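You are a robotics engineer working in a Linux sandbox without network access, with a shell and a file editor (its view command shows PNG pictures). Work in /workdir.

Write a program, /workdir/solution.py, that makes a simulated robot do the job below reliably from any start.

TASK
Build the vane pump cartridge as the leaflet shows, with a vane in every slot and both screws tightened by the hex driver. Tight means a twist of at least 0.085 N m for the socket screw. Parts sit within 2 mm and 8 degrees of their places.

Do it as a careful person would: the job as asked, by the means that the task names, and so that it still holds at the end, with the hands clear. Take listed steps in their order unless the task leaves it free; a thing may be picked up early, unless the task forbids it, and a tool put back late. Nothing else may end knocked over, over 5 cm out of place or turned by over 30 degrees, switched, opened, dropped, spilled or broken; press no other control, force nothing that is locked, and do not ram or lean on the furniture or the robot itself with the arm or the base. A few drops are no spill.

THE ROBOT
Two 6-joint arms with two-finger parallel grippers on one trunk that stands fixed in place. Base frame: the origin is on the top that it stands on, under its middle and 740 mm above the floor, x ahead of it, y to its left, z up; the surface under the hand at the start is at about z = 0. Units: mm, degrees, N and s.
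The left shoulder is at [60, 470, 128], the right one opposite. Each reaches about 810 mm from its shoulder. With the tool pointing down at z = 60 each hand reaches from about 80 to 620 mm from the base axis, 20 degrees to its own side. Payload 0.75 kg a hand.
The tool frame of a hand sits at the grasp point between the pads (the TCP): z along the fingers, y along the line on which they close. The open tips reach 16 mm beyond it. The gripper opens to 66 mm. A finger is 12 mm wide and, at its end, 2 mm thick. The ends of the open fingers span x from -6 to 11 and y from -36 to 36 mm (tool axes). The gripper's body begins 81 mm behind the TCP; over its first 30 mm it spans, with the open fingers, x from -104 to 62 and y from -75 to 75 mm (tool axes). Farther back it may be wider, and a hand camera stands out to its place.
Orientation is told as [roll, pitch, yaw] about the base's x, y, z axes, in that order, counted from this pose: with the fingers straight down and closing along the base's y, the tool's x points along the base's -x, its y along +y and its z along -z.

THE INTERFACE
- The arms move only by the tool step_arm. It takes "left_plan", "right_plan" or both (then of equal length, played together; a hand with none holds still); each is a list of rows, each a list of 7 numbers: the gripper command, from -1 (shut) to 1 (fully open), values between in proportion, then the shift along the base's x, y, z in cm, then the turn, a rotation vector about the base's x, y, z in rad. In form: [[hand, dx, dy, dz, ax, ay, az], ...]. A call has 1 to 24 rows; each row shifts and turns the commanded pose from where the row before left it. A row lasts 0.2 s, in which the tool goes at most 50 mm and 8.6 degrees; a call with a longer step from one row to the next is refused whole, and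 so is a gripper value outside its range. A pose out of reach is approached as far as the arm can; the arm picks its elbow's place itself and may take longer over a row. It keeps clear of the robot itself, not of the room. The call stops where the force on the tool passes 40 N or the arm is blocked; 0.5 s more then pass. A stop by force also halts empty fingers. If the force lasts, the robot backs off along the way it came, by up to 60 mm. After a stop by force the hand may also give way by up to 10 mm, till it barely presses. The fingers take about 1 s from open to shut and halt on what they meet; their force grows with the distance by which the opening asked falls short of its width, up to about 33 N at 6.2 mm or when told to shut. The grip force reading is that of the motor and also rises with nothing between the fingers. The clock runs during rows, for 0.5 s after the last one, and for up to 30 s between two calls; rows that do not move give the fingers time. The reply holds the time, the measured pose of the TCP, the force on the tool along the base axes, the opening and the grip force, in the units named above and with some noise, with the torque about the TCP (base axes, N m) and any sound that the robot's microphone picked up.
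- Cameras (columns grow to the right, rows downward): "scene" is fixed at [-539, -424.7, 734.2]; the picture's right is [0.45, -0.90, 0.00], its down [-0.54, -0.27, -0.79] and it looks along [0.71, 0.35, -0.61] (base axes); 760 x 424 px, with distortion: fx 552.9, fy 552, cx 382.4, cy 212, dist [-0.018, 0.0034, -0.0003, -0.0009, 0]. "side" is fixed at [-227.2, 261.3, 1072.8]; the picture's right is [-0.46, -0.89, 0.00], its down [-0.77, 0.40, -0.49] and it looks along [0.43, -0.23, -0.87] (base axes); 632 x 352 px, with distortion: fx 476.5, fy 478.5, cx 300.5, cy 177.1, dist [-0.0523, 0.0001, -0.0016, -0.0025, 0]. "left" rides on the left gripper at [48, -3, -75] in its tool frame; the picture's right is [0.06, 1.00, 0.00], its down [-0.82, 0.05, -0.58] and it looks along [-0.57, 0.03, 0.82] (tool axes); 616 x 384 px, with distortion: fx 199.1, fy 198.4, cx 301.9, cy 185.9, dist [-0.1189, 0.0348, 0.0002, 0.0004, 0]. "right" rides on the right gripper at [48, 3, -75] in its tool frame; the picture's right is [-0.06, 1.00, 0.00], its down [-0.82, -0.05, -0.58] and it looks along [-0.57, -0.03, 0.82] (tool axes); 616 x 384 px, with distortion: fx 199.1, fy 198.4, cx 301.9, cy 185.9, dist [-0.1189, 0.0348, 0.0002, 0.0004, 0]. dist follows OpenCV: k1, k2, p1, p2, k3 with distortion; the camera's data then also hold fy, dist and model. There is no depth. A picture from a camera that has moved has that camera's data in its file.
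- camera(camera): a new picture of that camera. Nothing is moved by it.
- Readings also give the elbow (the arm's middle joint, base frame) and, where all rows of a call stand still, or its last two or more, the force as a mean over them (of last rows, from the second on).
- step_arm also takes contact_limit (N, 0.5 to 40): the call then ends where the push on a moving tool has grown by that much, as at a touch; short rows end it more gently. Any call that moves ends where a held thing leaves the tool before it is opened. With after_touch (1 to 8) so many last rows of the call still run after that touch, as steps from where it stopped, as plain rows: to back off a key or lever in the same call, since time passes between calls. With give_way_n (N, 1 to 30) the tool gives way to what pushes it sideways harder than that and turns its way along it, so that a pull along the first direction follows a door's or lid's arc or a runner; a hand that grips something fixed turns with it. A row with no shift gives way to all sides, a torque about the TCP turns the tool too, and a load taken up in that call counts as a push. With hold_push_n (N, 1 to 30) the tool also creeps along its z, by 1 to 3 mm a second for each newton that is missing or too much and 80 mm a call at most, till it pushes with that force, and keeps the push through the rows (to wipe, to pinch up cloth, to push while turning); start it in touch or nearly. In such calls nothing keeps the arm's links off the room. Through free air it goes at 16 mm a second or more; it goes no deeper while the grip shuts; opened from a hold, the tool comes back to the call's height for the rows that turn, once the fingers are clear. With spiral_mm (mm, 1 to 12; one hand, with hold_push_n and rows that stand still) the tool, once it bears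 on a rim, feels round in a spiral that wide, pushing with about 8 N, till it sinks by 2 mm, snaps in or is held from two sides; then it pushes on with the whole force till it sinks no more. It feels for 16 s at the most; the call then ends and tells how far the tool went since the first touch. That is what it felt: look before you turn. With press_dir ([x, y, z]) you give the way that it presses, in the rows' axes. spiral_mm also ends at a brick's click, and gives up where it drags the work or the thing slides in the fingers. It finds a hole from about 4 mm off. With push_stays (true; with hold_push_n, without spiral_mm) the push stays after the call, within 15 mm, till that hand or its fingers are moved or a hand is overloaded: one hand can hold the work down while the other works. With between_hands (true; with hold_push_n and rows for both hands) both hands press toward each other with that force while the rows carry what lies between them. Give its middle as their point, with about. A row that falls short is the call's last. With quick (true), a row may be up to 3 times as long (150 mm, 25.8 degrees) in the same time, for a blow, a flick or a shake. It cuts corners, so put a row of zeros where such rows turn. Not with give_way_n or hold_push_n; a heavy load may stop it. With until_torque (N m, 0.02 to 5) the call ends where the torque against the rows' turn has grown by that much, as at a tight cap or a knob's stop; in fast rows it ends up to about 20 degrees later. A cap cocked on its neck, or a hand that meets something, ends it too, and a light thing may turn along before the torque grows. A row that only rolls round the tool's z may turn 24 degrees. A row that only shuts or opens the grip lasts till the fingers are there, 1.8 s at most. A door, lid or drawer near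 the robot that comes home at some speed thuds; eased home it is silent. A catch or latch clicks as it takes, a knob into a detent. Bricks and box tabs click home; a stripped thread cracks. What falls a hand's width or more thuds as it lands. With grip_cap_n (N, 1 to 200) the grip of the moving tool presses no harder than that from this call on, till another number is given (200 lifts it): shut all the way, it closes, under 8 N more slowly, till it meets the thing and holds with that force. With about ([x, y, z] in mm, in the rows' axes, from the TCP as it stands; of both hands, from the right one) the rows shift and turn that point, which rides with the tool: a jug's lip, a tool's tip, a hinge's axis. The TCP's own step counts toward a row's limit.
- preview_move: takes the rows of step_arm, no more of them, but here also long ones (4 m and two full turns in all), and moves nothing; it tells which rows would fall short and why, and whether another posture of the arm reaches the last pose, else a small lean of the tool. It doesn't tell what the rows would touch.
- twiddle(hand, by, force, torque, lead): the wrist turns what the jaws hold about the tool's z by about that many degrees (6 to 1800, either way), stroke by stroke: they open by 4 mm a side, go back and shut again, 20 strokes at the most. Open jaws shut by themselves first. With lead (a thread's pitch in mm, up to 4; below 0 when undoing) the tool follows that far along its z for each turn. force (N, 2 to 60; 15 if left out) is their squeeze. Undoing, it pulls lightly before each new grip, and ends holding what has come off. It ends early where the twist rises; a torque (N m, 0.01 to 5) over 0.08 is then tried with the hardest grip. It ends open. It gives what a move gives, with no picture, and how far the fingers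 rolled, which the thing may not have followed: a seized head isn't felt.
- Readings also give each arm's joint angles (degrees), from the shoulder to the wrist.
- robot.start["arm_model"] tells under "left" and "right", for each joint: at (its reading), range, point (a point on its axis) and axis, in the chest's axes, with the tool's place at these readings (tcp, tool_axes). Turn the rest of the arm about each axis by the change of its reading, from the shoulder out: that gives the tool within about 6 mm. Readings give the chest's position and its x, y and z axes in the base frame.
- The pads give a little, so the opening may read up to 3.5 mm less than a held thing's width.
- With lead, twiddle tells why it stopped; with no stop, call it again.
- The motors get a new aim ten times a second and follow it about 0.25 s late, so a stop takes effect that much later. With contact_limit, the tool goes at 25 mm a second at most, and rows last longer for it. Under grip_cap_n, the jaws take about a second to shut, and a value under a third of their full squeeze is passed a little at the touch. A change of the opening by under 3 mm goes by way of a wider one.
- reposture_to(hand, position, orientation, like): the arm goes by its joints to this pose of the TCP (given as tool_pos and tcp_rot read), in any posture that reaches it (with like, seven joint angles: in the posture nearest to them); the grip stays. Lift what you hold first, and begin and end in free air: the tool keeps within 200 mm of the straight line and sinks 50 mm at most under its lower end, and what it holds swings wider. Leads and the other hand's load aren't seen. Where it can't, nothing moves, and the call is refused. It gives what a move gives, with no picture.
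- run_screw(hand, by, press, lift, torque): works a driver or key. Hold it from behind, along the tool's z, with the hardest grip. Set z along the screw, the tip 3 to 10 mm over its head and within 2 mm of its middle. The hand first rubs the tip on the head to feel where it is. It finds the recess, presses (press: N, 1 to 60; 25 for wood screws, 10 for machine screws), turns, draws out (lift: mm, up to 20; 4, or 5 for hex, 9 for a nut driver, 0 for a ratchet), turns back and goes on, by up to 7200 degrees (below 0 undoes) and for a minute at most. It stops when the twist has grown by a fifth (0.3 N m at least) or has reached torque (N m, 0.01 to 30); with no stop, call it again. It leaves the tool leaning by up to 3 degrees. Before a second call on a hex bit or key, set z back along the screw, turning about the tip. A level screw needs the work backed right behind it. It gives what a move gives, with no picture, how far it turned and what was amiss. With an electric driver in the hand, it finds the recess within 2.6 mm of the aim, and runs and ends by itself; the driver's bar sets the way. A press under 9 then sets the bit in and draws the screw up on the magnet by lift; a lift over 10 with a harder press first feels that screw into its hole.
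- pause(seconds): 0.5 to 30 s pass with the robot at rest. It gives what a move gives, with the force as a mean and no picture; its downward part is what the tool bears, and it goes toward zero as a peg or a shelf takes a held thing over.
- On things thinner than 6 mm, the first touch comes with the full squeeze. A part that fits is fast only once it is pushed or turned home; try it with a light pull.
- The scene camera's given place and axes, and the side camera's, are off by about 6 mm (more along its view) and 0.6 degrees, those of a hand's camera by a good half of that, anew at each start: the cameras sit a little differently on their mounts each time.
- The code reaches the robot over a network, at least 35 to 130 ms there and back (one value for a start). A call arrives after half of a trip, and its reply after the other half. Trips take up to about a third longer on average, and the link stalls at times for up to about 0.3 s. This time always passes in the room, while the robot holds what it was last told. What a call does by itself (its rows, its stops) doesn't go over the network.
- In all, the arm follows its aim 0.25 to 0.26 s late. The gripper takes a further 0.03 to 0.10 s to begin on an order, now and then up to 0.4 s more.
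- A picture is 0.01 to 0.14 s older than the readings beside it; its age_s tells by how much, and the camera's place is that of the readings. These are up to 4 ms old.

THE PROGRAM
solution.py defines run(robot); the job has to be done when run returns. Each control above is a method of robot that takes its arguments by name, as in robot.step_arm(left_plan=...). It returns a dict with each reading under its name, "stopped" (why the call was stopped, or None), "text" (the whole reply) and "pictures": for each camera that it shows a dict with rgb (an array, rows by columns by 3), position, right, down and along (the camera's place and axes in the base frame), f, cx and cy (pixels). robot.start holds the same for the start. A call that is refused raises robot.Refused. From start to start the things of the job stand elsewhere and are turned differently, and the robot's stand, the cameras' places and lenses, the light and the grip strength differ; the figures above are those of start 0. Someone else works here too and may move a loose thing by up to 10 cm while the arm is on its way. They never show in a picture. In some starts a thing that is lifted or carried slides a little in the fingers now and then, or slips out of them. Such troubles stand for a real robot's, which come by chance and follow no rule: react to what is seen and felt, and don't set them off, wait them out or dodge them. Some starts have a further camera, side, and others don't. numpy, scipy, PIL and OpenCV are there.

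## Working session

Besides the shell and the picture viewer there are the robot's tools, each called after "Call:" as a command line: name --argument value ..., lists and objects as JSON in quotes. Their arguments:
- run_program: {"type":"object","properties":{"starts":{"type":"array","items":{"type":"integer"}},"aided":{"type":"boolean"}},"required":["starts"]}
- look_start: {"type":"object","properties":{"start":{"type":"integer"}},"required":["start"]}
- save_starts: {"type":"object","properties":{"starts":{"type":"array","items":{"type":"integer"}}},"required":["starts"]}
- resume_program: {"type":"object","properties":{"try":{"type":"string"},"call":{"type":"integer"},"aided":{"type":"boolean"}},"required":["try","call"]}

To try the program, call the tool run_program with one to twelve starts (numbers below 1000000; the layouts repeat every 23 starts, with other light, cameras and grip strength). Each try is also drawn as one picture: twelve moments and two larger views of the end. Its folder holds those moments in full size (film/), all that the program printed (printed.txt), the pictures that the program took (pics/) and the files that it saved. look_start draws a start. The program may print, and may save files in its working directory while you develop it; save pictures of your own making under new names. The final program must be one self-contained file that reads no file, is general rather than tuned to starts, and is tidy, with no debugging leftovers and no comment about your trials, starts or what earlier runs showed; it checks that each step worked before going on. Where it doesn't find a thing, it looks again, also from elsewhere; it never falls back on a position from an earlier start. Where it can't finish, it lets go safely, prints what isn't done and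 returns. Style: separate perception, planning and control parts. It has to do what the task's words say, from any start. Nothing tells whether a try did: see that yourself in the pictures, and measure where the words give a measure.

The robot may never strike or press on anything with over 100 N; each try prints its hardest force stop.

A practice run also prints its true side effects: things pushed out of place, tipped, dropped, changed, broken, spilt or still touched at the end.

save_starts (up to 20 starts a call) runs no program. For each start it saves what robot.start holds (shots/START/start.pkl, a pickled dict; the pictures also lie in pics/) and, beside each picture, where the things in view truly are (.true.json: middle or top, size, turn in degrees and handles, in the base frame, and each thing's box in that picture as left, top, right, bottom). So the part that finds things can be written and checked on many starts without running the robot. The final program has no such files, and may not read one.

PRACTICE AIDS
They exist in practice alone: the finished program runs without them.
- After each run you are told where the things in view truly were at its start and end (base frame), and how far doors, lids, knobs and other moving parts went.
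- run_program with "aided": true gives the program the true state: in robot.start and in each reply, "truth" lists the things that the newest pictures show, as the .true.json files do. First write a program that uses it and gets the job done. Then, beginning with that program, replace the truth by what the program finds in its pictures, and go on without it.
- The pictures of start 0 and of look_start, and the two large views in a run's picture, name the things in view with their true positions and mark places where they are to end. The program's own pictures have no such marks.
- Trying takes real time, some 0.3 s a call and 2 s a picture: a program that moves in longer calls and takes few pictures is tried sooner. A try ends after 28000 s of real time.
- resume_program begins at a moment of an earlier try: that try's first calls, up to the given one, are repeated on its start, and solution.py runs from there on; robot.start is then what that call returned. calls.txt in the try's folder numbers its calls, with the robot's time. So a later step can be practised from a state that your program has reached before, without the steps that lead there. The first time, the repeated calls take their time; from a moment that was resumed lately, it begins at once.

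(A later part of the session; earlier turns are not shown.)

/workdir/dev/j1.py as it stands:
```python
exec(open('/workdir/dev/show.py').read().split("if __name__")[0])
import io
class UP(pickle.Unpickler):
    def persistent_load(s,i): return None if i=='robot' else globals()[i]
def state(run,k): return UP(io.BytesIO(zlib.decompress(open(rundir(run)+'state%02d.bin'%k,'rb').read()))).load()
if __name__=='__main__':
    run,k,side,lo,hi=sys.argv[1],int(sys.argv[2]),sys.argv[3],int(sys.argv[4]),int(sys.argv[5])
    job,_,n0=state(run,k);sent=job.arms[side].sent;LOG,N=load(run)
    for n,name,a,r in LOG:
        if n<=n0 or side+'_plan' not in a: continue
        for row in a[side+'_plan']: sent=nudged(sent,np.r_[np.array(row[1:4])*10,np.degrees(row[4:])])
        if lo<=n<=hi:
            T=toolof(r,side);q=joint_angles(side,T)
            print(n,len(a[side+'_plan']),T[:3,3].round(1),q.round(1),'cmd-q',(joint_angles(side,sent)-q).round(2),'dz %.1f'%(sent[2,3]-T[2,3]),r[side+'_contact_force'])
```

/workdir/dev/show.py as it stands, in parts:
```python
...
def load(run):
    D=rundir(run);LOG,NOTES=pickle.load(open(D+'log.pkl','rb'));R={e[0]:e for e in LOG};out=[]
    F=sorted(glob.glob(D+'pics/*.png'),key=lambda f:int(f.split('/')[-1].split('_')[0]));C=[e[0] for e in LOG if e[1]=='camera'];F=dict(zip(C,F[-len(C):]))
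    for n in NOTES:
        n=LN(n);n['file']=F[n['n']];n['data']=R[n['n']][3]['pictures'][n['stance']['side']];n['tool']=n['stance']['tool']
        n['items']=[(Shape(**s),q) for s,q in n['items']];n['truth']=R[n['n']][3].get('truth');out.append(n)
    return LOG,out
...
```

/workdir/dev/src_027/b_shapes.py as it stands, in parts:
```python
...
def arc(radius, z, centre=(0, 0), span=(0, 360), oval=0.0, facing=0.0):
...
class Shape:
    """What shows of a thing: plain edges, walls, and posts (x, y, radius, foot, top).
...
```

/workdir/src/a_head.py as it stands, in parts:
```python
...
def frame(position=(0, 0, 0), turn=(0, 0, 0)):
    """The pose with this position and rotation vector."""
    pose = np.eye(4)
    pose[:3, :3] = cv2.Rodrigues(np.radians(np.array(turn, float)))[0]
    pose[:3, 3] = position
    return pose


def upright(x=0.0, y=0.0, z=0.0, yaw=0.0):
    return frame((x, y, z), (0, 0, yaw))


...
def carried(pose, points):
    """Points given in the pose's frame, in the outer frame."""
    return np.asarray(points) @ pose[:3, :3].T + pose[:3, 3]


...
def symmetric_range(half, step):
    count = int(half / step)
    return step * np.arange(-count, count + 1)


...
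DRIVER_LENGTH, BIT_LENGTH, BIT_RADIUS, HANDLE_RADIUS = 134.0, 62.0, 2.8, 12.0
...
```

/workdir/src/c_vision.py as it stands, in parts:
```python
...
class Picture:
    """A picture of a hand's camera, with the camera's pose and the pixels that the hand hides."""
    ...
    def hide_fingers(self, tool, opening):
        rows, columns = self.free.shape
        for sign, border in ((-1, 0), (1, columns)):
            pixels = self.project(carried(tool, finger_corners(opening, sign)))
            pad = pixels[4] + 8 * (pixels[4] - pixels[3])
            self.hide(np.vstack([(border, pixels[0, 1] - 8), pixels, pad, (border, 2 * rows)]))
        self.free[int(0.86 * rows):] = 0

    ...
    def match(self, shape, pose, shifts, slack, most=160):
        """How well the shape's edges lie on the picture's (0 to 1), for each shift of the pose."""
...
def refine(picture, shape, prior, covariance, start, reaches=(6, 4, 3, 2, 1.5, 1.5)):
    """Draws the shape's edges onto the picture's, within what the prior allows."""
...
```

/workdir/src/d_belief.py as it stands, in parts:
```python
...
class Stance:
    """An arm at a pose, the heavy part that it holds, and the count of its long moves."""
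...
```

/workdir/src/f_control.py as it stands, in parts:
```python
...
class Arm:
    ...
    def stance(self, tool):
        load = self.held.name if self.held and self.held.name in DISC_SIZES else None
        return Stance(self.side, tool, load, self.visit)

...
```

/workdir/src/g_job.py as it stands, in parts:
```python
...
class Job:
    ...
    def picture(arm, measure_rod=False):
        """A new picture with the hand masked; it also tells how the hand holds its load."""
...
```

```bash
cd /workdir && cat dev/s.sh dev/ev.sh; cat dev/c0.py; cat dev/show.py; grep -n "== step 2[01]" runs/031_start40/said.txt; grep -E "TIGHTEN|STROKE|reached" runs/031_start40/said.txt | cut -c1-200 | awk 'NR<75'
```

```text
awk -v a=$2 -v b=$3 '$1>=a && $1<=b' runs/${1/s/_start}/said.txt | sed -E -e 's/ +/ /g' -e '/ look /s/\] \[.*/]/' -e 's/\[ /[/g; s/ \]/]/g' | cut -c1-${4:-130}
for d in $(ls -d runs/$1_start* | sort -V); do echo -n "## ${d##*start}: "; grep -E "== step|!!|SETBACK|LOST|DROPPED|MISSED|Error" $d/said.txt | grep -v "!! {'stops so" | awk '/== step/{s=$0;next}{if(s)print s;s="";print}' | sed -E -e "s/\{'stopped': 'stopped in//; s/; the commanded.*//; s/ +/ /g; s/[0-9]+ == step ([0-9]+) (fit )?([a-z ]*).*/[\1 \3]/; s/\{'(left|right) hand out of reach.*/OOR/; s/row [0-9]+ \((l|r).*passed its limit at ([0-9]+).*/F\1\2/; s/row.*held thing left.*/left/; s/, array.*//; s/!! //" | grep -v "was stopped" | cut -c1-${2:-60} | tr -d '\n' ; echo; done
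# collect after-step pictures
exec(open('/workdir/dev/j1.py').read().split("if __name__==")[0].replace('.split("if __name__")[0])','.split("if __"+"name__")[0])'))
KINDS=[(k,n) for k,c in LEAFLET for n in range(c)]
def after_steps(run):
    LOG,N=load(run);out=[]
    for k in range(3,24):
        try: job,_,n0=state(run,k)
        except Exception as e: continue
        b=job.bench
        cnt=sum(len(v) for v in b.built.values())
        ns=[n for n in N if n['n']==n0 and n['tag']=='port plate']
        if ns and cnt and (not out or out[-1][0]!=cnt): out.append((cnt,ns[-1],b))
    return out
exec(open('/workdir/dev/off.py').read())
import zlib,json
def say(*a): 
    if VERB: print(*a)
VERB=1
def note(*a): pass
def rundir(run): return glob.glob(f'/workdir/runs/{run.replace("s","_start") if "_" not in run else run}{"" if "s" in run else "*"}')[0].rstrip('/')+'/'
class LN(dict):
    def __missing__(n,k):
        d=dict(n['data']);d['rgb']=cv2.imread(n['file'])[...,::-1]
        p=Picture(d,n['camera'],Stance(**n['stance']));p.free=np.unpackbits(np.frombuffer(zlib.decompress(n['free']),np.uint8)).reshape(p.free.shape);return p
def load(run):
    D=rundir(run);LOG,NOTES=pickle.load(open(D+'log.pkl','rb'));R={e[0]:e for e in LOG};out=[]
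    F=sorted(glob.glob(D+'pics/*.png'),key=lambda f:int(f.split('/')[-1].split('_')[0]));C=[e[0] for e in LOG if e[1]=='camera'];F=dict(zip(C,F[-len(C):]))
    for n in NOTES:
        n=LN(n);n['file']=F[n['n']];n['data']=R[n['n']][3]['pictures'][n['stance']['side']];n['tool']=n['stance']['tool']
        n['items']=[(Shape(**s),q) for s,q in n['items']];n['truth']=R[n['n']][3].get('truth');out.append(n)
    return LOG,out
if __name__=='__main__':
    o=dict(a.split('=') for a in sys.argv[2:]);LOG,N=load(sys.argv[1])
    lo,hi=map(int,o.get('r','0,99999').split(','));N=[n for n in N if lo<=n['n']<=hi]
    if 'n' in o: N=[n for n in N if str(n['n']) in o['n'].split(',')]
    box=tuple(map(int,o.get('box','185,20,425,220').split(',')))
    grid([draw(n['pic'],n['items'] if 'raw' not in o else [],box,float(o.get('sc',1.5)),label=str(n['n'])+' '+n['tag']) for n in N[:int(o.get('max',16))]],int(o.get('cols',4)))
335: 512 == step 20 tighten screw 1 t 814.6
405: 724 == step 21 tighten screw 2 t 1114.9
 531  TIGHTEN 0 195 315 free 0.25
 543   STROKE 315.0 [-1.4 -1.  95.8] dz [ 0.  -3.  -4.5] lag [[0.4, 0.1, 0.4, 0.0], [0.05, 0.09, -0.01, 0.07]] [(16, 43)]
 544    reached 52.4 [-2.31  1.84] misses 0 floor 54.5
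 565   STROKE 630.0 [-2.9 -0.5 94.5] dz [ 0.  -1.2 -2.2] lag [[0.0, 0.3, 0.2, 0.1], [0.04, 0.08, 0.06, 0.0]] [(16, 43)]
 566    reached 51.6 [-0.95 -0.01] misses 0 floor 53.0
 584   STROKE 945.0 [-3.2 -1.5 93.2] dz [ 0.  -1.5 -2.6] lag [[0.18, 0.28, 0.28, 0.48], [0.04, 0.08, 0.02, 0.05]] [(16, 43)]
 585    reached 50.1 [-3.8  2.1] misses 0 floor 51.6
 598   STROKE 1260.0 [-4.7 -0.9 91.5] dz [ 0.  -1.2 -2.7] lag [[0.32, 0.52, 0.32, 0.12], [0.09, 0.06, 0.07, 0.08]] [(16, 43)]
 599    reached 49.2 [-2.41  1.75] misses 0 floor 50.1
 622   STROKE 1575.0 [-4.9 -1.5 89.7] dz [ 0.  -1.4 -3. ] lag [[0.35, 0.55, 0.35, 0.05], [0.08, 0.05, 0.06, 0.06]] [(16, 43)]
 623    reached 48.2 [-1.69  1.31] misses 0 floor 49.5
 640   STROKE 1729.0 [-4.9 -1.5 89.7] dz [ 0.  -0.5 -7.2] lag [[0.0, 0.63, 0.43, 0.73], [0.0, 0.11, 0.09, 0.07]] [(16, 43)]
 641    reached 44.4 [-0.7   1.97] misses 0 floor 49.5
 681   STROKE 2027.0 [-3.5  0.  87.4] dz [ 0.  -3.7 -4.9] lag [[0.59, 0.69, 0.89, 1.49], [0.09, 0.11, 0.19, 0.23]] [(16, 42)]
 682    reached 47.4 [-0.6   1.07] misses 1 floor 49.5
 702   STROKE 2097.0 [-3.5  0.  87.4] dz [ 0.   0.  -5.8] lag [[0.21, 0.01, -0.09, 0.01], [0.08, 0.04, 0.04, 0.02]] [(16, 42)]
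 703    reached 44.5 [-1.44  0.52] misses 0 floor 49.5
 720   STROKE 2153.0 [-5.2 -2.  85.4] dz [ 0.  -0.4 -2.5] lag [[0.37, -0.13, -0.03, 1.17], [0.09, 0.03, 0.0, 0.17]] [(16, 42)]
 721    reached 48.7 [ 4.21 -0.88] misses 1 floor 49.5
 732  TIGHTEN 1 30 165 free 0.47
 743   STROKE 165.0 [-8.7  0.5 84.7] dz [ 0.  -2.3 -2.6] lag [[0.0, 0.22, 0.02, 0.12], [0.0, 0.09, 0.0, 0.01]] [(16, 42)]
 744    reached 53.7 [-1.87  4.14] misses 0 floor 54.5
 759   STROKE 165.0 [-8.7  0.5 84.7] dz [0. 0. 0.] lag [[0], [0]] [(16, 42)]
 760    reached 46.4 [0.05 0.63] misses 0 floor 53.7
 771   STROKE 165.0 [-8.7  0.5 84.7] dz [0. 0. 0.] lag [[0], [0]] [(16, 42)]
 772    reached 46.6 [-0.59 -0.24] misses 1 floor 52.2
 785   STROKE 239.0 [-8.7  0.5 84.7] dz [ 0.   0.  -4.8] lag [[0.0, 0.23], [0.0, 0.04]] [(16, 42)]
 786    reached 46.0 [2.43 1.08] misses 2 floor 50.7
 799   STROKE 313.0 [-8.7  0.5 84.7] dz [ 0.  0. -2.] lag [[0.0, 0.51], [0.0, 0.1]] [(16, 42)]
 800    reached 44.3 [ 2.69 -0.28] misses 3 floor 49.5
 816   STROKE 313.0 [-8.7  0.5 84.7] dz [0. 0. 0.] lag [[0], [0]] [(16, 42)]
 817    reached 42.1 [-0.42 -0.64] misses 4 floor 49.5
 826   STROKE 313.0 [-8.7  0.5 84.7] dz [0. 0. 0.] lag [[0], [0]] [(16, 42)]
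 827    reached 39.8 [-0.53 -0.63] misses 5 floor 49.5
 847   STROKE 387.0 [-8.7  0.5 84.7] dz [ 0.   0.  -4.2] lag [[0.0, 0.92], [0.0, 0.18]] [(16, 42)]
 848    reached 40.9 [0.99 0.02] misses 6 floor 49.5
 859   STROKE 387.0 [-8.7  0.5 84.7] dz [0. 0. 0.] lag [[0], [0]] [(16, 42)]
 860    reached 41.4 [-0.21 -0.4 ] misses 7 floor 49.5
 873   STROKE 461.0 [-8.7  0.5 84.7] dz [  0.   0. -10.] lag [[0.0, 0.34], [0.0, 0.03]] [(16, 42)]
 874    reached 34.9 [0.71 0.14] misses 8 floor 49.5
 885   STROKE 461.0 [-8.7  0.5 84.7] dz [0. 0. 0.] lag [[0], [0]] [(16, 42)]
 886    reached 40.1 [-0.78 -1.25] misses 9 floor 49.5
 900   STROKE 461.0 [-8.7  0.5 84.7] dz [0. 0. 0.] lag [[0], [0]] [(16, 42)]
 901    reached 41.0 [-0.62 -0.09] misses 10 floor 49.5
 912   STROKE 461.0 [-8.7  0.5 84.7] dz [0. 0. 0.] lag [[0], [0]] [(16, 42)]
 913    reached 42.4 [-0.21  0.03] misses 11 floor 49.5
 929   STROKE 535.0 [-8.7  0.5 84.7] dz [  0.    0.  -13.7] lag [[0.0, 0.02], [0.0, 0.02]] [(16, 42)]
 930    reached 32.2 [-1.69  0.25] misses 12 floor 49.5
 948   STROKE 609.0 [-8.7  0.5 84.7] dz [  0.    0.  -15.5] lag [[0.0, 0.08], [0.0, 0.02]] [(16, 42)]
 949    reached 32.0 [-3.5   0.56] misses 13 floor 49.5
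 971   STROKE 683.0 [-8.7  0.5 84.7] dz [  0.   0. -14.] lag [[0.0, 0.22], [0.0, 0.05]] [(16, 42)]
 972    reached 29.7 [-1.31  0.02] misses 14 floor 49.5
 987   STROKE 683.0 [-8.7  0.5 84.7] dz [0. 0. 0.] lag [[0], [0]] [(16, 42)]
 988    reached 44.5 [-0.36 -1.38] misses 15 floor 49.5
1002   STROKE 757.0 [-8.7  0.5 84.7] dz [  0.   0. -15.] lag [[0.0, 0.01], [0.0, 0.06]] [(16, 42)]
1003    reached 31.4 [-1.81 -0.07] misses 16 floor 49.5
1017   STROKE 757.0 [-8.7  0.5 84.7] dz [0. 0. 0.] lag [[0], [0]] [(16, 42)]
1018    reached 40.6 [-1.   -0.53] misses 17 floor 49.5
1032   STROKE 831.0 [-8.7  0.5 84.7] dz [  0.    0.  -14.7] lag [[0.0, 0.23], [0.0, 0.05]] [(16, 42)]
1033    reached 29.9 [-2.53  0.89] misses 18 floor 49.5
1046   STROKE 831.0 [-8.7  0.5 84.7] dz [0. 0. 0.] lag [[0], [0]] [(16, 42)]
1047    reached 43.1 [-1.06  0.3 ] misses 19 floor 49.5
1058   STROKE 831.0 [-8.7  0.5 84.7] dz [0. 0. 0.] lag [[0], [0]] [(16, 42)]
1059    reached 41.9 [-0.48  0.78] misses 20 floor 49.5
1073   STROKE 831.0 [-8.7  0.5 84.7] dz [0. 0. 0.] lag [[0], [0]] [(16, 42)]
1074    reached 44.5 [0.17 0.26] misses 21 floor 49.5
1091   STROKE 831.0 [-8.7  0.5 84.7] dz [0. 0. 0.] lag [[0], [0]] [(16, 42)]
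1092    reached 38.8 [-0.56 -0.17] misses 22 floor 49.5
1104   STROKE 831.0 [-8.7  0.5 84.7] dz [0. 0. 0.] lag [[0], [0]] [(16, 42)]
1105    reached 42.4 [-1.42 -0.11] misses 23 floor 49.5
1118   STROKE 831.0 [-8.7  0.5 84.7] dz [0. 0. 0.] lag [[0], [0]] [(16, 42)]
1119    reached 43.7 [ 0.24 -0.12] misses 24 floor 49.5
1131   STROKE 831.0 [-8.7  0.5 84.7] dz [0. 0. 0.] lag [[0], [0]] [(16, 42)]
1132    reached 42.0 [0.35 0.19] misses 25 floor 49.5
```

```bash
cd /workdir && grep -n "measured" src/*.py; bash dev/s.sh 031s40 500 800 150 | grep -E "held driver|look|settled|gripped" | head -60; python3 dev/show.py 031s40 r=700,900 max=12 box=130,20,490,300 sc=1.2 cols=4
```

```text
src/f_control.py:40:    measured: bool = True  # whether the last try to see its pose worked
src/f_control.py:49:        return not self.measured or tipped > LEAN + 5 or not 1.5 < tip_height < HANDLING[self.name].height - 6.5
src/g_job.py:290:        return arm.held.measured and norm(change[3:5]) < 4 and change[2] > -3
 500 look port plate 182 235 [0.62 -0.89 -0.47 -0.25 0.77 0.22]
 501 settled 1 [-0.05 0.48 -0.31 -0.25 0.19 0.07]
 511 settled 1 [0.78 1.3 2.74 0.29 -0.06 0.06]
 512 look port plate 209 277 [0.17 -0.48 0.35 0.09 0.18 -0.48]
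 514 settled 1 [0.12 -0.52 1.58 -0.31 -0.28 -0.03]
 515 look screw block 116 146 [1.94 -0.81 -4.99 -0.23 -0.46 -0.1]
 516 settled 1 [-0.18 -0.18 -0.42 -0.02 0.27 -0.08]
 521 settled 5 [-0.11 0.25 -0.49 0.07 0.12 -0.02]
 522 gripped 22.2 28.1 [-0.52 0.57 -1. 0.03 0.28 0.12]
 533 settled 2 [0.03 -1.2 -2.21 -0.69 0.22 -0.31]
 534 held driver 45 54 [-1.38 -0.97 95.8]
 534 look port plate 214 288 [-1.12 -0.68 -0.39 0.15 -0.12 -0.1]
 537 settled 3 [0.24 0.19 0.89 0.08 -0.02 0.05]
 549 settled 1 [0.77 -0.01 2.13 0.11 0. -0.7]
 550 held driver 44 54 [-2.9 -0.49 94.51]
 550 look port plate 204 301 [-0.37 0.21 0.04 0.25 0.05 0.29]
 559 settled 9 [0.91 -0.25 -0.92 -0.07 -0.04 -0.28]
 571 settled 2 [-0.21 1.05 0.39 0.43 -0.16 0.05]
 572 held driver 44 54 [-3.23 -1.5 93.21]
 572 look port plate 213 295 [-0.06 0.31 0.39 0.01 -0.15 -0.46]
 578 settled 6 [0.57 0.3 -1.05 0.06 -0.11 0.04]
 590 settled 2 [0.51 0.72 -1.15 0.13 -0.09 -0.32]
 591 held driver 45 54 [-4.74 -0.9 91.52]
 591 look port plate 216 299 [-0.23 0.16 0.05 0.2 -0.06 -0.12]
 592 settled 1 [-0.46 0.09 0.5 0.1 0.05 0.09]
 604 settled 2 [0.22 0.4 -1.86 0.25 -0.16 0.15]
 605 held driver 47 54 [-4.94 -1.47 89.67]
 605 look port plate 208 303 [0.33 0.79 0.07 0.24 -0.14 0.27]
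 616 settled 11 [0.16 0.07 1.05 0.06 -0.05 0.12]
 628 settled 2 [-0.46 0.26 -1.53 -0.15 0.05 -0.02]
 629 held driver 30 54 [-3.95 -2.02 87.29]
 629 look port plate 202 297 [0.42 0.8 0.23 0.08 -0.1 -0.54]
 630 settled 1 [0.05 -0.66 -1.52 -0.19 0.13 -0.03]
 631 look port plate 191 238 [-0.28 -0.37 -0.13 -0.09 0.04 0.32]
 636 settled 5 [-0.59 -0.45 -1.05 -0.05 -0.13 0.]
 646 settled 2 [-0.39 -0.82 -3.45 -0.22 -0.04 0.17]
 647 held driver 45 54 [-3.51 0.05 87.38]
 647 look port plate 200 300 [0.48 0.33 0.36 0.06 -0.15 0.08]
 648 settled 1 [0.98 0.43 -0.28 -0.04 0.05 -0.3]
 649 look port plate 170 244 [-0.33 0.14 -0.42 -0.17 -0.02 -0.16]
 653 settled 4 [-0.18 -0.59 0.74 -0.03 -0.01 0.38]
 687 settled 2 [-0.12 0.55 -0.3 0.37 -0.06 0.02]
 688 held driver 31 54 [-3.49 -1.98 84.81]
 688 look port plate 203 304 [0.4 0.65 0.28 -0.02 0.08 -0.2]
 689 settled 1 [-2.07 -0.14 -2.94 -0.47 0.3 -0.04]
 690 look port plate 191 244 [0.06 -0.16 0.45 -0.17 -0.02 -0.52]
 696 settled 6 [-0.18 0.07 0.77 0.21 -0.05 0.21]
 710 held driver 45 54 [-5.15 -2.01 85.39]
 710 look port plate 212 307 [0.41 -0.27 0.02 0.13 -0.22 0.38]
 711 settled 1 [1.27 0.51 0.91 -0.15 -0.04 0.1]
 712 look port plate 166 241 [-0.44 0.1 -0.11 0.07 0.18 -0.46]
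 715 settled 3 [-0.08 0.46 0.65 0.21 -0.16 0.11]
 733 settled 1 [-0.92 -1.35 0.86 -0.07 0.13 -0.01]
 734 held driver 43 49 [-8.7 0.51 84.72]
 734 look port plate 217 307 [0.18 0.95 0.04 0.26 0.18 0.18]
 739 settled 5 [-0.41 -0.47 0.52 0.39 -0.09 0.09]
 748 settled 1 [-0.42 0.07 0.5 -0.5 0.16 -0.17]
 749 held driver 26 51 [2.28 2. 84.01]
 749 look port plate 202 314 [-0.53 0.33 -0.08 -0.22 0.14 0.33]
 758 settled 9 [-0.26 0.57 0.97 0.33 -0.11 -0.1]
```

View /workdir/v/a.png

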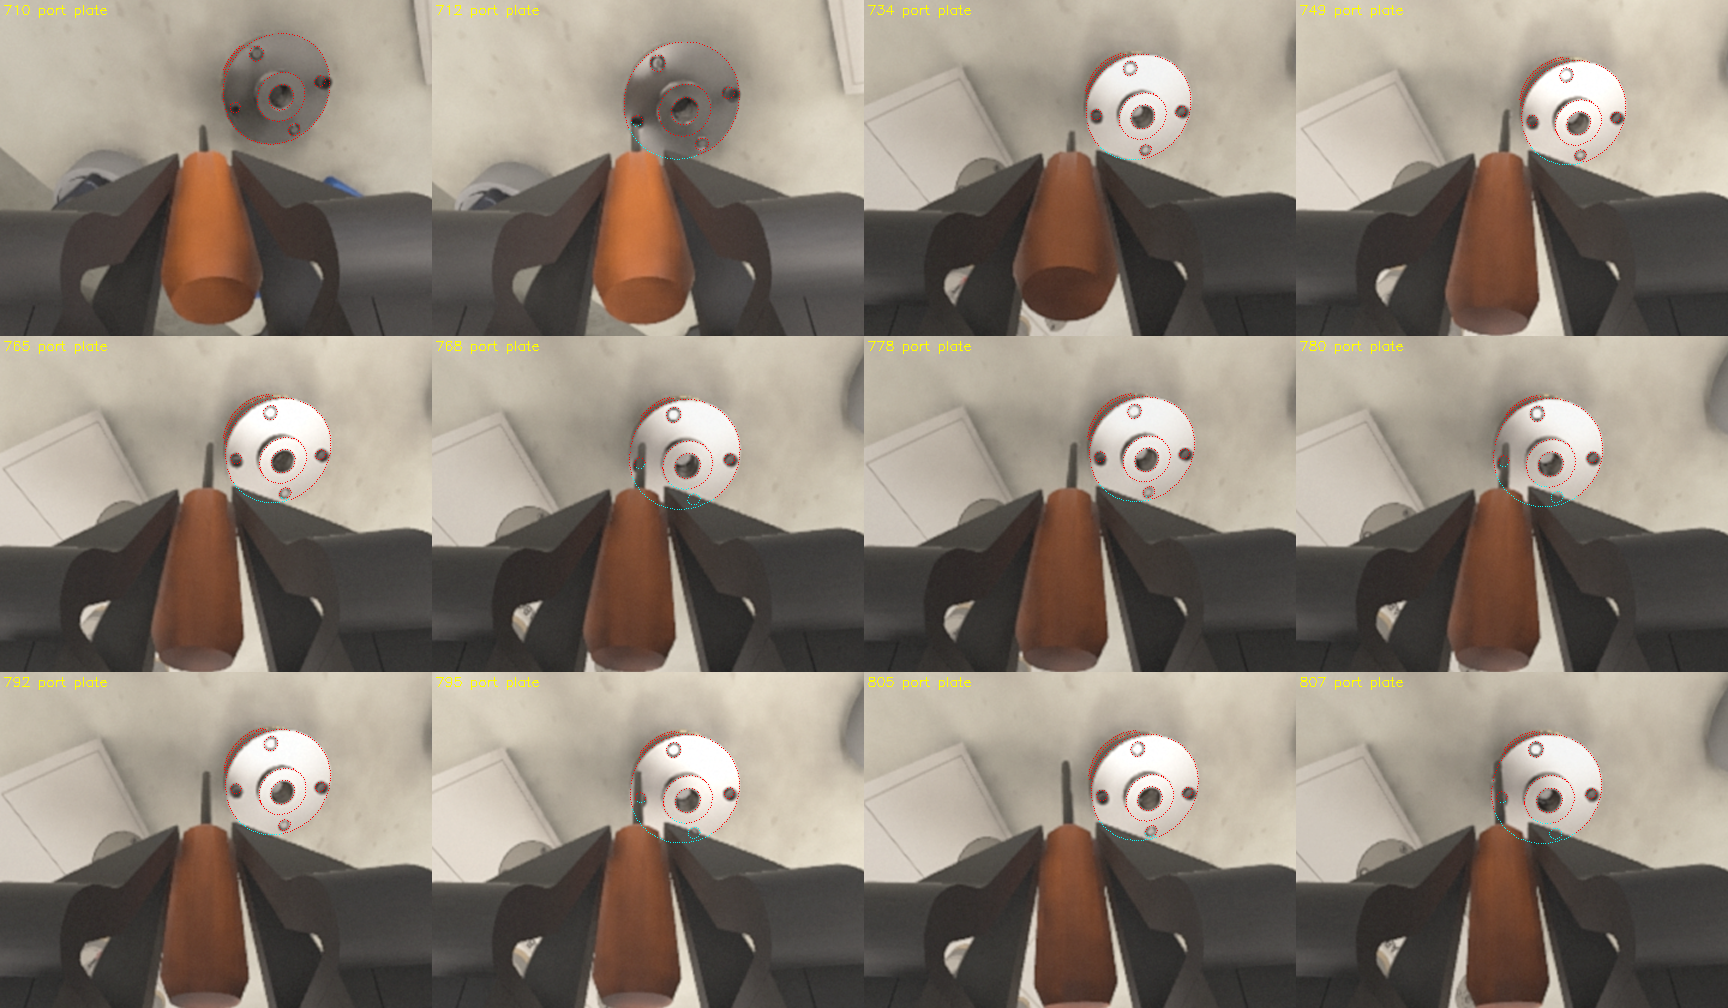

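```bash
cd /workdir && grep -n "measured" dev/src_027/*.py; cat > dev/h3.py <<'E'
import re,glob,sys,collections
for d in sorted(glob.glob(f'/workdir/runs/{sys.argv[1]}_start*')):
    c=collections.defaultdict(list)
    for l in open(d+'/said.txt'):
        m=re.match(r'\s*(\d+)\s+held ([a-z ]+) (\d+) (\d+)',l)
        if m: c[m[2]].append((int(m[1]),int(m[3])/(int(m[4])+5)))
    print(d[-2:],'; '.join('%s %d min %.2f bad %s'%(k,len(v),min(s for _,s in v),[n for n,s in v if s<(.6 if k=='driver' else .55)][:9]) for k,v in c.items()))
E
python3 dev/h3.py 031; bash dev/ev.sh 031
```

```text
24 rotor 1 min 0.77 bad []; cam ring 2 min 0.77 bad []
26 rotor 1 min 0.68 bad []; cam ring 3 min 0.67 bad []; top plate 3 min 0.66 bad []; driver 18 min 0.63 bad []
34 rotor 1 min 0.76 bad []; cam ring 3 min 0.77 bad []; top plate 3 min 0.80 bad []; driver 25 min 0.71 bad []
35 rotor 1 min 0.65 bad []; cam ring 2 min 0.68 bad []; top plate 3 min 0.73 bad []; driver 27 min 0.38 bad [563, 701, 715, 730, 759, 792, 814, 1052]
36 rotor 2 min 0.71 bad []; cam ring 3 min 0.65 bad []; top plate 4 min 0.72 bad []; driver 26 min 0.73 bad []
37 rotor 2 min 0.85 bad []; cam ring 3 min 0.71 bad []; top plate 3 min 0.78 bad []; driver 26 min 0.68 bad []
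38 rotor 1 min 0.82 bad []; cam ring 4 min 0.83 bad []; top plate 4 min 0.76 bad []; driver 25 min 0.75 bad []
40 rotor 2 min 0.81 bad []; cam ring 3 min 0.72 bad []; top plate 4 min 0.67 bad []; driver 54 min 0.16 bad [629, 688, 749, 765, 778, 792, 805, 822, 832]
41 rotor 2 min 0.69 bad []; cam ring 3 min 0.72 bad []; top plate 4 min 0.68 bad []; driver 25 min 0.75 bad []
42 rotor 1 min 0.59 bad []; cam ring 3 min 0.61 bad []; top plate 3 min 0.76 bad []; driver 24 min 0.75 bad []
44 rotor 1 min 0.76 bad []; cam ring 3 min 0.65 bad []; top plate 6 min 0.63 bad []; driver 24 min 0.64 bad []
45 rotor 1 min 0.73 bad []; cam ring 3 min 0.77 bad []; top plate 3 min 0.71 bad []; driver 25 min 0.68 bad []
## 24:  [17 top plate ] 388 left 388 DROPPED ('top plate' 403 SETBACK the fingers missed the top plate 414 SETBACK the fingers missed the top plate 423 SETBACK the fingers missed the top plate 435 SETBACK the fingers missed the top plate 443 SETBACK the fingers missed the top plate 453 SETBACK the fingers missed the top plate 461 SETBACK the fingers missed the top plate
## 26: 
## 34:  [15 vane ] 390 MISSED vane True 401 MISSED vane True 414 MISSED vane True
## 35:  [5 rotor ] 98 SETBACK the rotor has been moved
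## 36:  [5 rotor ] 109 LOST rotor [17 top plate ] 463 left 463 DROPPED ('top plate'
## 37:  [3 pin ] 79 LOST port plate 89 LOST port plate 100 LOST port plate 126 MISSED pin False [14 vane ] 469 MISSED vane True
## 38:  [9 vane ] 278 MISSED vane True [12 vane ] 378 MISSED vane True 392 MISSED vane True
## 40:  [12 vane ] 302 MISSED vane True [15 vane ] 380 MISSED vane True
## 41:  [3 pin ] 58 OOR 60 OOR 63 SETBACK the fingers missed the pin 74 SETBACK the port plate has been moved [7 vane ] 174 SETBACK the port plate has been moved [16 vane ] 385 MISSED vane True [17 top plate ] 414 SETBACK the port plate has been moved [18 screw ] 445 SETBACK the port plate has been moved
## 42: 
## 44:  [17 top plate ] 453 MISSED top plate True [22 put the driver back t ] 950 MISSED hex driver True
## 45:  [14 vane ] 342 MISSED vane True
```

```bash
cd /workdir && cat > dev/h4.py <<'E'
import re,glob,sys,collections
for d in sorted(glob.glob(f'/workdir/runs/{sys.argv[1]}_start*')):
    o=[]
    for l in open(d+'/said.txt'):
        m=re.match(r'\s*(\d+)\s+held driver (\d+) (\d+) \[(.*)\]',l)
        if m:
            v=[float(x) for x in m[4].split()];o.append('%.0f/%.0f%s'%(v[0],v[2],'' if int(m[2])/(int(m[3])+5)>.6 else '?'))
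        m=re.match(r'\s*(\d+)\s+gripped (2[0-4]\.\d) (\S+)',l)
        if m: o.append('G%s'%m[3])
        if 'TIGHTEN' in l: o.append('|')
    print(d[-2:],' '.join(o[:36]))
E
python3 dev/h4.py 031;  python3 dev/show.py 031s35 n=548,563,701,715,730,759,792,814,1052,1040 raw=1 box=210,100,400,340 sc=1.5 cols=5
```

```text
24 
26 G33.2 | -2/97 -2/96 0/95 1/95 -0/95 1/95 1/95 1/95 | -0/94 -0/94 1/94 1/94 1/94 -0/94 -0/94 -0/94 -0/94 0/96
34 G27.1 | -1/98 -0/98 0/98 -1/98 -0/98 -2/98 0/97 -1/97 -1/97 -1/96 0/96 -2/96 -2/96 -1/96 -2/95 0/95 | 2/95 2/95 2/95 1/95 -1/94 0/94 1/93 1/93 -1/93
35 G33.1 | -0/100 -0/101? -2/100 -1/100 -1/99 -2/99 -0/99 -2/99 1/99 -4/99? -6/99? -8/99? -2/98? -3/98? -3/98? -3/97 -2/97 -0/97 | -1/97 1/97 0/97 1/96 1/96 -0/96 -1/95 -2/96? -2/95
36 G33.5 | -0/96 -0/96 -1/95 -0/95 -1/95 -0/94 0/94 -2/94 | -4/94 -0/94 -0/96 -0/96 -0/96 -1/95 -1/95 -1/95 1/95 -1/94 -0/94 -0/94 -0/94 -1/94 0/94 3/94 4/94 8/93
37 G24.9 | 1/97 -0/96 -1/95 -0/94 0/93 1/92 1/91 -2/91 3/91 | 2/91 -3/90 3/90 4/89 -6/88 3/88 -4/87 3/87 -3/86 1/86 -3/86 -0/86 -2/86 -0/86 -2/85 -1/85 0/85
38 G32.8 | 0/101 -1/101 -1/100 -2/99 -1/98 -1/97 -1/96 -2/96 | -3/95 0/98 -4/98 -3/98 2/98 -3/97 -0/97 -2/97 1/97 -1/99 1/99 -1/99 -1/99 -1/100 -1/100 -1/100 1/100
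40 G28.1 | -1/96 -3/95 -3/93 -5/92 -5/90 -4/87? -4/87 -3/85? -5/85 | -9/85 2/84? 7/84? 8/84? 13/84? 8/84? 12/83? 3/83? 1/83? 2/84? -3/82? -2/82? -3/82? 2/83? 4/83? -6/81? 9/84? 13/84? 10/84? 11/84? 10/84? 0/83? 6/84? -1/83?
41 G0.0 G33.2 | -1/99 -0/98 -2/98 -2/101 -4/100 0/101 -1/101 -0/100 -0/100 -2/100 0/100 -2/100 -1/99 -3/99 -1/99 0/99 | 3/99 1/99 0/102 -1/103 -3/103 -1/102 -2/101 1/101 -1/101
42 G32.5 | -1/99 -1/99 -2/98 -3/97 -2/95 0/94 1/94 0/94 | -0/94 -1/94 1/94 -1/97 0/97 -1/96 -0/96 -0/96 -0/96 -2/96 1/96 -3/95 1/95 -2/95 -1/95 -0/95
44 G32.9 | -1/97 0/97 -0/96 -2/96 1/96 -2/96 -0/95 2/95 -3/97 1/97 1/96 -0/96 2/96 -2/95 | -2/95 1/95 2/95 1/94 2/96 2/98 1/101 -2/101 -3/101 -5/104
45 G25.3 | -1/98 -1/96 1/95 1/95 1/95 1/94 0/93 -1/93 -2/92 | -4/92 3/92 -2/91 2/91 -1/91 -0/91 -0/90 -1/90 2/90 -1/89 1/89 -1/88 1/88 2/88 2/88 2/88
```

View /workdir/v/a.png

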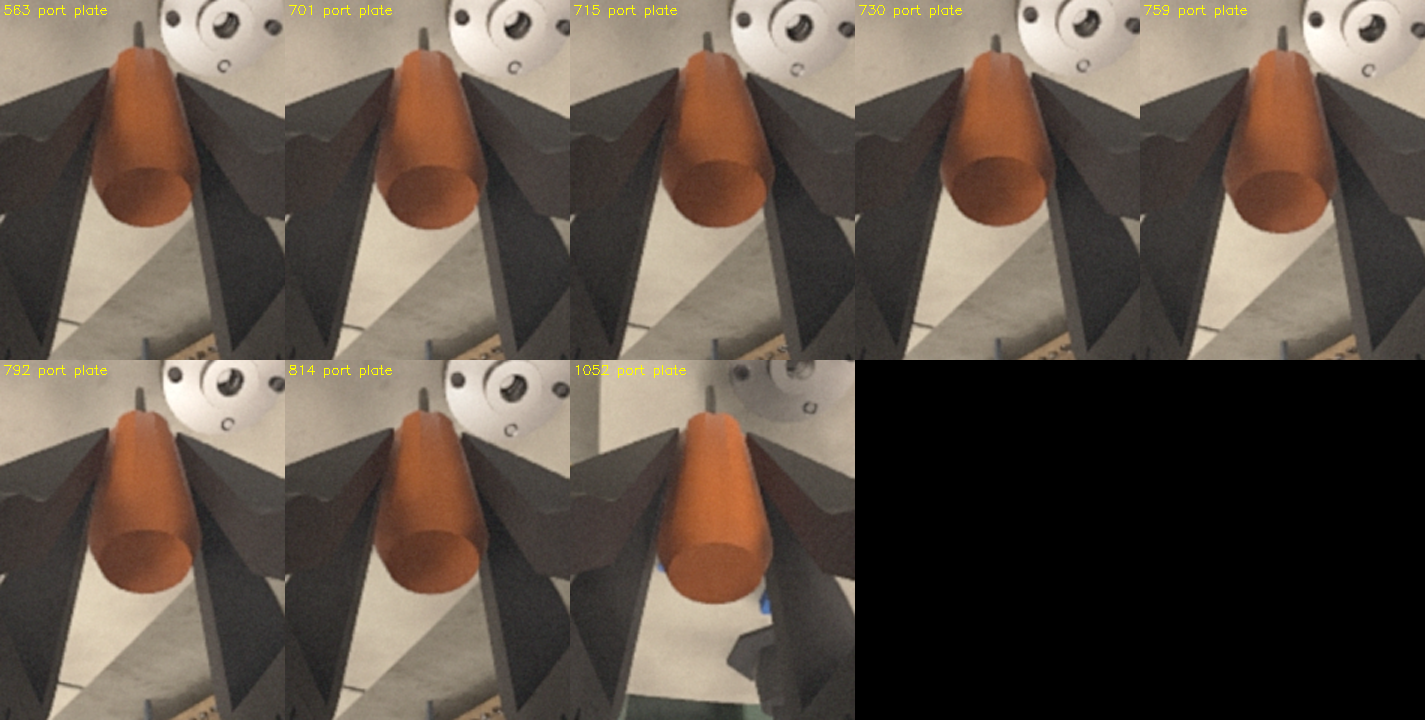

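```bash
cd /workdir && cat dev/h2.py; cat dev/off.py | head -40; nproc
```

```text
exec(open('/workdir/dev/c0.py').read());VERB=0
import os
for d in sorted(glob.glob('runs/%s_*'%sys.argv[1])):
    LOG,N=load(os.path.basename(d).replace('_start','s'));prev=None;R=[]
    M={int(l.split()[0]) for l in open(d+'/said.txt') if 'held driver' in l}
    for n in N:
        if n['n'] in M:
            dd=dict(n['data']);dd['rgb']=cv2.imread(n['file'])[...,::-1]
            p=Picture(dd,n['camera'],Stance(**n['stance']));p.hide_fingers(n['tool'],n['opening']+3)
            if prev is None: prev=n['held']['pose']
            r=held_driver(p,prev);prev=n['held']['pose']
            R.append((n['n'],-1 if r is None else round(norm((r-prev)[:3,3]),1)))
    print(d,len(R),[r for r in R if r[1]>.3 or r[1]<0])
import glob,pickle,time,sys
for f in sorted(glob.glob('/workdir/src/[a-y]_*.py')): exec(compile(open(f).read(),f,'exec'))
np.set_printoptions(suppress=True,precision=2,linewidth=200)
def toolof(rd,h):
    M=np.eye(4);M[:3,:3]=Rotation.from_euler('xyz',rd[h+'_tcp_rot'],degrees=True).as_matrix();M[:3,3]=rd[h+'_tool_pos'];return M@DOWN
def draw(pic,items,box=None,sc=2,size=(240,170),label=''):
    if box is None:
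        c=pic.project(carried(items[0][1],(0,0,15))) ;x=int(np.clip(c[0]-size[0]/2,0,616-size[0]));y=int(np.clip(c[1]-size[1]/2,0,384-size[1]));box=(x,y,x+size[0],y+size[1])
    im=np.uint8(255*(pic.rgb/255)**.75)[box[1]:box[3],box[0]:box[2],::-1];im=cv2.resize(np.ascontiguousarray(im),None,fx=sc,fy=sc,interpolation=cv2.INTER_CUBIC)
    for (shape,pose),col in zip(items,((0,0,255),(0,255,0),(255,0,255))*9):
        P,_=pic.samples(shape,pose)
        for (u,v),s in zip(pic.project(P),pic.shows(P)): cv2.circle(im,(int((u-box[0]+.5)*sc),int((v-box[1]+.5)*sc)),0 if sc<3 else 1,col if s else (255,255,0),-1)
    cv2.putText(im,label,(3,14),0,.45,(0,255,255),1)
    return im
def grid(ims,cols,out='/workdir/v/a.png'):
    ims=list(ims);H=max(i.shape[0] for i in ims);W=max(i.shape[1] for i in ims)
    ims=[np.pad(i,((0,H-i.shape[0]),(0,W-i.shape[1]),(0,0))) for i in ims]
    while len(ims)%cols: ims.append(ims[0]*0)
    cv2.imwrite(out,np.vstack([np.hstack(ims[i:i+cols]) for i in range(0,len(ims),cols)]))
2
```

```bash
cd /workdir && cat > dev/h5.py <<'E'
exec(open('/workdir/dev/c0.py').read());VERB=0
import os
def new(picture, pose):
    tool, rim = picture.stance.tool, np.array([BIT_RADIUS - 0.2, 0, 0])
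    cap = tool @ pose @ upright(z=DRIVER_LENGTH)
    CAP=Shape([arc(8.7, 0, span=(start, start + 360)) for start in (0, 6)])
    guesses=[]
    sh=np.array(list(itertools.product(symmetric_range(9,.7),symmetric_range(4,.7),[0])))@tool[:3,:3].T
    for slide in symmetric_range(12,1):
        sc=picture.match(CAP,cap,sh+slide*tool[:3,2],slack=4)
        guesses.append((sc.max(),frame(sh[sc.argmax()]+slide*tool[:3,2])@cap))
    st=max(guesses,key=lambda g:g[0])[1]
    fit=refine(picture,CAP,st,np.diag([2,2,2,2,2,.1])**2,st,(4,3,2,1.5))
    return (inv(tool)@fit.pose),fit.share
for s in sys.argv[1].split(','):
    d='runs/031_start'+s
    LOG,N=load('031s'+s);prev=None;R=[];E=[]
    M={int(l.split()[0]) for l in open(d+'/said.txt') if 'held driver' in l}
    for n in N:
        if n['n'] in M and (s!='40' or n['n']<900):
            dd=dict(n['data']);dd['rgb']=cv2.imread(n['file'])[...,::-1]
            p=Picture(dd,n['camera'],Stance(**n['stance']));p.hide_fingers(n['tool'],n['opening']+3)
            if prev is None: prev=n['held']['pose']
            c,sh=new(p,prev);old=n['held']['pose'];ok=old is not prev and not np.allclose(old,prev);prev=old
            e=c[:3,3]-carried(old,(0,0,DRIVER_LENGTH))
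            if ok: E.append(np.r_[e,sh])
            else: print('  ',n['n'],c[:3,3],e,round(sh,2),np.degrees(c[:2,2]))
    E=np.array(E);print(s,E.mean(0),E.std(0),E[:,3].min())
E
python3 dev/h5.py 35,40,26,37,44
```

```text
   552 [  2.59   0.1  -34.52] [ 0.98 -0.25 -0.84] 0.81 [0.32 0.21]
   563 [  3.07   0.43 -35.  ] [ 1.47  0.08 -1.32] 0.85 [0.29 0.8 ]
   701 [  4.62   0.36 -36.48] [ 3.2   0.51 -1.29] 0.85 [2.03 0.48]
   715 [  6.23   0.59 -37.08] [ 4.81  0.74 -1.89] 0.76 [2.76 0.74]
   730 [  6.96  -0.59 -37.17] [ 5.54 -0.44 -1.98] 0.83 [ 3.49 -0.67]
   759 [  3.92  -0.9  -37.06] [ 2.5  -0.75 -1.87] 0.83 [ 1.42 -0.96]
   792 [  4.51  -0.01 -37.43] [ 3.09  0.14 -2.24] 0.83 [1.76 0.09]
   814 [  4.56   0.42 -37.62] [ 3.13  0.57 -2.43] 0.83 [1.77 0.59]
   1052 [  3.24   0.02 -39.18] [ 1.39 -0.17 -0.66] 0.76 [ 1.41 -0.41]
35 [ 0.9  -0.07 -0.73  0.81] [0.19 0.08 0.16 0.03] 0.7288135593220338
   534 [ -0.23   0.43 -38.4 ] [ 0.23  0.02 -0.2 ] 0.75 [-0.61  0.36]
   629 [  1.24   1.58 -46.25] [-1.09  0.54 -2.14] 0.75 [1.42 1.59]
   688 [  0.9    2.4  -48.41] [-0.3   2.67 -1.87] 0.76 [0.92 2.38]
   749 [  1.49  -2.01 -50.18] [-3.66 -1.51 -1.62] 0.36 [ 6.13 -1.46]
   765 [ -1.09  -1.76 -49.5 ] [-6.24 -1.26 -0.94] 0.41 [ 4.87 -0.07]
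   778 [  0.9   -1.71 -50.3 ] [-4.25 -1.21 -1.74] 0.41 [ 4.84 -0.38]
   792 [  3.59  -0.52 -52.  ] [-1.56 -0.02 -3.44] 0.36 [ 5.42 -0.82]
   805 [ -0.23   1.36 -50.16] [-5.38  1.86 -1.6 ] 0.27 [ 7.5  -1.31]
   822 [ -0.04   1.37 -50.36] [-5.19  1.87 -1.8 ] 0.25 [ 6.8  -1.72]
   832 [  0.81   1.53 -50.61] [-4.34  2.03 -2.05] 0.27 [ 7.57 -0.6 ]
   854 [  8.2    0.74 -53.79] [ 3.05  1.24 -5.23] 0.39 [ 5.34 -1.37]
   866 [ -3.14   2.24 -48.44] [-8.29  2.74  0.12] 0.36 [7.04 1.06]
   879 [  7.04   0.42 -53.75] [ 1.89  0.92 -5.19] 0.34 [5.11 0.04]
   891 [ 11.5    1.72 -55.61] [ 6.35  2.22 -7.05] 0.39 [ 5.56 -1.34]
40 [ 0.19  0.01 -0.17  0.78] [0.11 0.02 0.07 0.04] 0.711864406779661
   490 [  1.2   -0.04 -37.14] [ 0.5  -0.03 -0.46] 0.73 [ 0.07 -0.28]
26 [ 0.43 -0.05 -0.36  0.76] [0.15 0.02 0.13 0.04] 0.6779661016949152
   676 [  1.24   0.32 -38.11] [ 0.87  0.08 -0.64] 0.8 [-1.17  0.64]
37 [ 0.61  0.04 -0.36  0.78] [0.91 0.17 0.52 0.05] 0.6271186440677966
   542 [  1.11  -0.32 -37.39] [ 0.28  0.04 -0.27] 0.83 [ 0.25 -0.24]
44 [ 0.43  0.03 -0.42  0.79] [0.23 0.03 0.23 0.05] 0.6610169491525424
```

```bash
cd /workdir && cat > dev/m5.py <<'E'
exec(open('/workdir/dev/c0.py').read());VERB=0
LOG,N=load(sys.argv[1]);lo,hi=int(sys.argv[2]),int(sys.argv[3]);names=sys.argv[4].split(',')
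for n,name,k,q in LOG:
    if lo<=n<=hi:
        side='left' if 'left_plan' in k or k.get('camera')=='left' else 'right'
        print(n,name,side,len(k.get(side+'_plan',[])),q.get('t'),q.get(side+'_tool_pos'),q.get(side+'_grip_width'),(q.get('stopped') or '')[:70],[(t['name'][:5],t['centre'],t.get('yaw'),t.get('tilt')) for t in q.get('truth',[]) if t['name'] in names])
E
python3 dev/m5.py 031s24 385 391 "top plate,port plate"; python3 dev/m5.py 031s36 460 466 "top plate,port plate"; bash dev/s.sh 031s37 60 128 150 | grep -v settled; echo; bash dev/s.sh 031s41 50 76 150
```

```text
385 step_arm right 5 608.5 [5.7, -181.9, 25.1] 51.8  [('port ', [177.0, 24.0, 16.0], -167.0, 0), ('top p', [-3.0, -184.0, 12.0], 131.0, 0)]
386 step_arm right 1 609.6 [5.7, -182.1, 25.0] 35.6  [('port ', [177.0, 24.0, 16.0], -167.0, 0), ('top p', [-3.0, -184.0, 12.0], 131.0, 0)]
387 step_arm right 4 611.0 [5.4, -185.1, 42.7] 35.6  [('port ', [177.0, 24.0, 16.0], -167.0, 0), ('top p', [-3.0, -187.0, 29.0], 131.0, 1)]
388 step_arm right 16 614.2 [149.4, -14.3, 91.0] 0.0 stopped in row 14 (right hand): the held thing left the tool; the comm [('port ', [177.0, 24.0, 16.0], -167.0, 0), ('top p', [66.0, -90.0, 12.0], 160.0, 0)]
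389 step_arm right 8 616.3 [142.8, -10.8, 129.9] 0.0  [('port ', [177.0, 24.0, 16.0], -167.0, 0), ('top p', [66.0, -90.0, 12.0], 160.0, 0)]
390 step_arm right 1 617.9 [142.6, -10.0, 130.0] 65.9  [('port ', [177.0, 24.0, 16.0], -167.0, 0), ('top p', [66.0, -90.0, 12.0], 160.0, 0)]
391 camera right 0 None None None  [('port ', [177.0, 24.0, 16.0], -167.0, 0), ('top p', [66.0, -90.0, 12.0], 160.0, 0)]
460 step_arm left 5 733.2 [262.9, 100.0, 27.8] 51.8  [('port ', [172.0, -59.0, 16.0], -136.0, 0), ('top p', [265.0, 103.0, 12.0], -2.0, 0)]
461 step_arm left 1 734.9 [263.1, 100.4, 27.0] 35.6  [('port ', [172.0, -59.0, 16.0], -136.0, 0), ('top p', [265.0, 103.0, 12.0], -2.0, 0)]
462 step_arm left 4 736.3 [261.8, 101.2, 41.0] 35.6  [('port ', [172.0, -59.0, 16.0], -136.0, 0), ('top p', [264.0, 104.0, 26.0], -2.0, 1)]
463 step_arm left 13 738.4 [223.5, 38.2, 93.8] 0.0 stopped in row 8 (left hand): the held thing left the tool; the comman [('port ', [172.0, -59.0, 16.0], -136.0, 0), ('top p', [265.0, 102.0, 12.0], -1.0, 0)]
464 step_arm left 9 740.9 [217.1, 30.6, 130.2] 0.0  [('port ', [172.0, -59.0, 16.0], -136.0, 0), ('top p', [265.0, 102.0, 12.0], -1.0, 0)]
465 step_arm left 1 742.4 [217.1, 30.5, 130.1] 66.1  [('port ', [172.0, -59.0, 16.0], -136.0, 0), ('top p', [265.0, 102.0, 12.0], -1.0, 0)]
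466 camera left 0 None None None  [('port ', [172.0, -59.0, 16.0], -136.0, 0), ('top p', [265.0, 102.0, 12.0], -1.0, 0)]
 72 gripped 6.6 25.1 [-0.43 -0.69 -1.8 -0.14 -0.02 -0.35]
 73 INSERT pin 6
 76 look port plate 76 214 [-2.1 -3.65 4.12 0.23 -0.1 -2.19]
 79 look port plate 86 87 [-4.8 -4.17 14.56 0.35 0.18 -2.02]
 79 LOST port plate
 81 find port plate 0.16 (72, 276, array([341.59, -158.36, -1.53]), array([0.01, 0.02]), 67)
 83 find port plate 0.57 (80, 95, array([118.11, 31.87, 2.94]), array([0.01, -0.04]), 47)
 83 INSERT pin 2
 87 look port plate 188 214 [-2.19 3.08 10.24 0.37 0.04 1.69]
 89 look port plate 102 104 [-2.67 4.1 13.45 0.9 0.19 1.36]
 89 LOST port plate
 91 find port plate 0.16 (43, 163, array([299.16, -185.46, 1.45]), array([-0.03, -0.04]), -6)
 93 find port plate 0.63 (96, 107, array([118.7 , 32.51, 1.4]), array([-0.01, -0.04]), 48)
 93 INSERT pin 2
 98 look port plate 71 221 [0.69 3.67 3.53 0.94 -0.17 0.37]
 100 look port plate 93 109 [-2.22 4.27 13.26 1.18 -0.03 0.68]
 100 LOST port plate
 102 find port plate 0.14 (36, 157, array([338.27, -189.7 , 1.78]), array([-0.01, 0.02]), 118)
 104 find port plate 0.59 (84, 97, array([118.31, 31.93, 2.82]), array([0.01, -0.04]), 47)
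 104 INSERT pin 2
 108 look port plate 71 224 [0.93 4. 3.37 0.48 0.05 -0.35]
 111 UNSETTLED 3 [-0.62 -0.09 -7.73 -0.6 0.17 -0.07]
 112 look port plate 62 126 [-1.18 4.6 7.54 0.85 -0.38 2.]
 126 UNSETTLED 14 [0.52 -1.49 -0.21 -0.28 0.09 -0.08]
 126 MISSED pin False

 50 look port plate 245 283 [1.33 1.72 -0.08 -0.04 -0.09 0.45]
 50 == step 3 fit pin 1 of 2 t 97.4
 50 TAKE pin left 6 7
 54 settled 1 [-0.05 -0.36 -0.49 -0.13 0.01 0.45]
 55 look screw block 101 111 [-15.3 -9.12 -0.58 -0.47 -0.53 -2.92]
 56 settled 1 [-0.21 -0.29 -0.19 0.2 0.05 -0.21]
 57 look screw block 95 105 [0.53 -1.13 0.45 0.07 -0.52 0.02]
 58 !! {'left hand out of reach, approached as far as the arm can': "row 4 (row 4: the arm would meet the robot's body; short by 5.0 mm and 0.0 degree
 59 UNSETTLED 0 [-0.14 -1.46 -5.7 0.22 -0.23 -0.29]
 60 !! {'left hand out of reach, approached as far as the arm can': "row 1 (row 1: the arm would meet the robot's body; short by 4.0 mm and 0.0 degree
 61 UNSETTLED 0 [-0.75 -1.2 -30.94 -0.68 0.35 -0.27]
 61 gripped 22.4 0.0 [-0.33 1.81 31.99 0.78 -0.16 0.07]
 63 SETBACK the fingers missed the pin
 63 TAKE pin left 10 13
 66 settled 1 [-0.15 -0.12 0.56 -0.01 0.28 -0.11]
 67 look screw block 102 112 [1.84 0.83 -1.09 0.2 -1.31 0.16]
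 68 settled 1 [-0.93 -0.48 0.54 -0.44 -0.01 -0.]
 69 settled 1 [0.3 0.22 -0.55 0.12 -0.21 0.22]
 70 gripped 6.5 32.9 [-0.14 0.31 -0.65 -0.24 0.02 -0.04]
 71 INSERT pin 2
 73 settled 1 [-0.09 0.12 0.11 0.07 0.15 0.34]
 74 look port plate 224 238 [-22.71 -8.02 0.35 -0.51 -1.08 -0.44]
 74 SETBACK the port plate has been moved
 74 INSERT pin 2
 76 settled 1 [-0.12 0.25 -0.26 0.09 0.15 -0.14]
```

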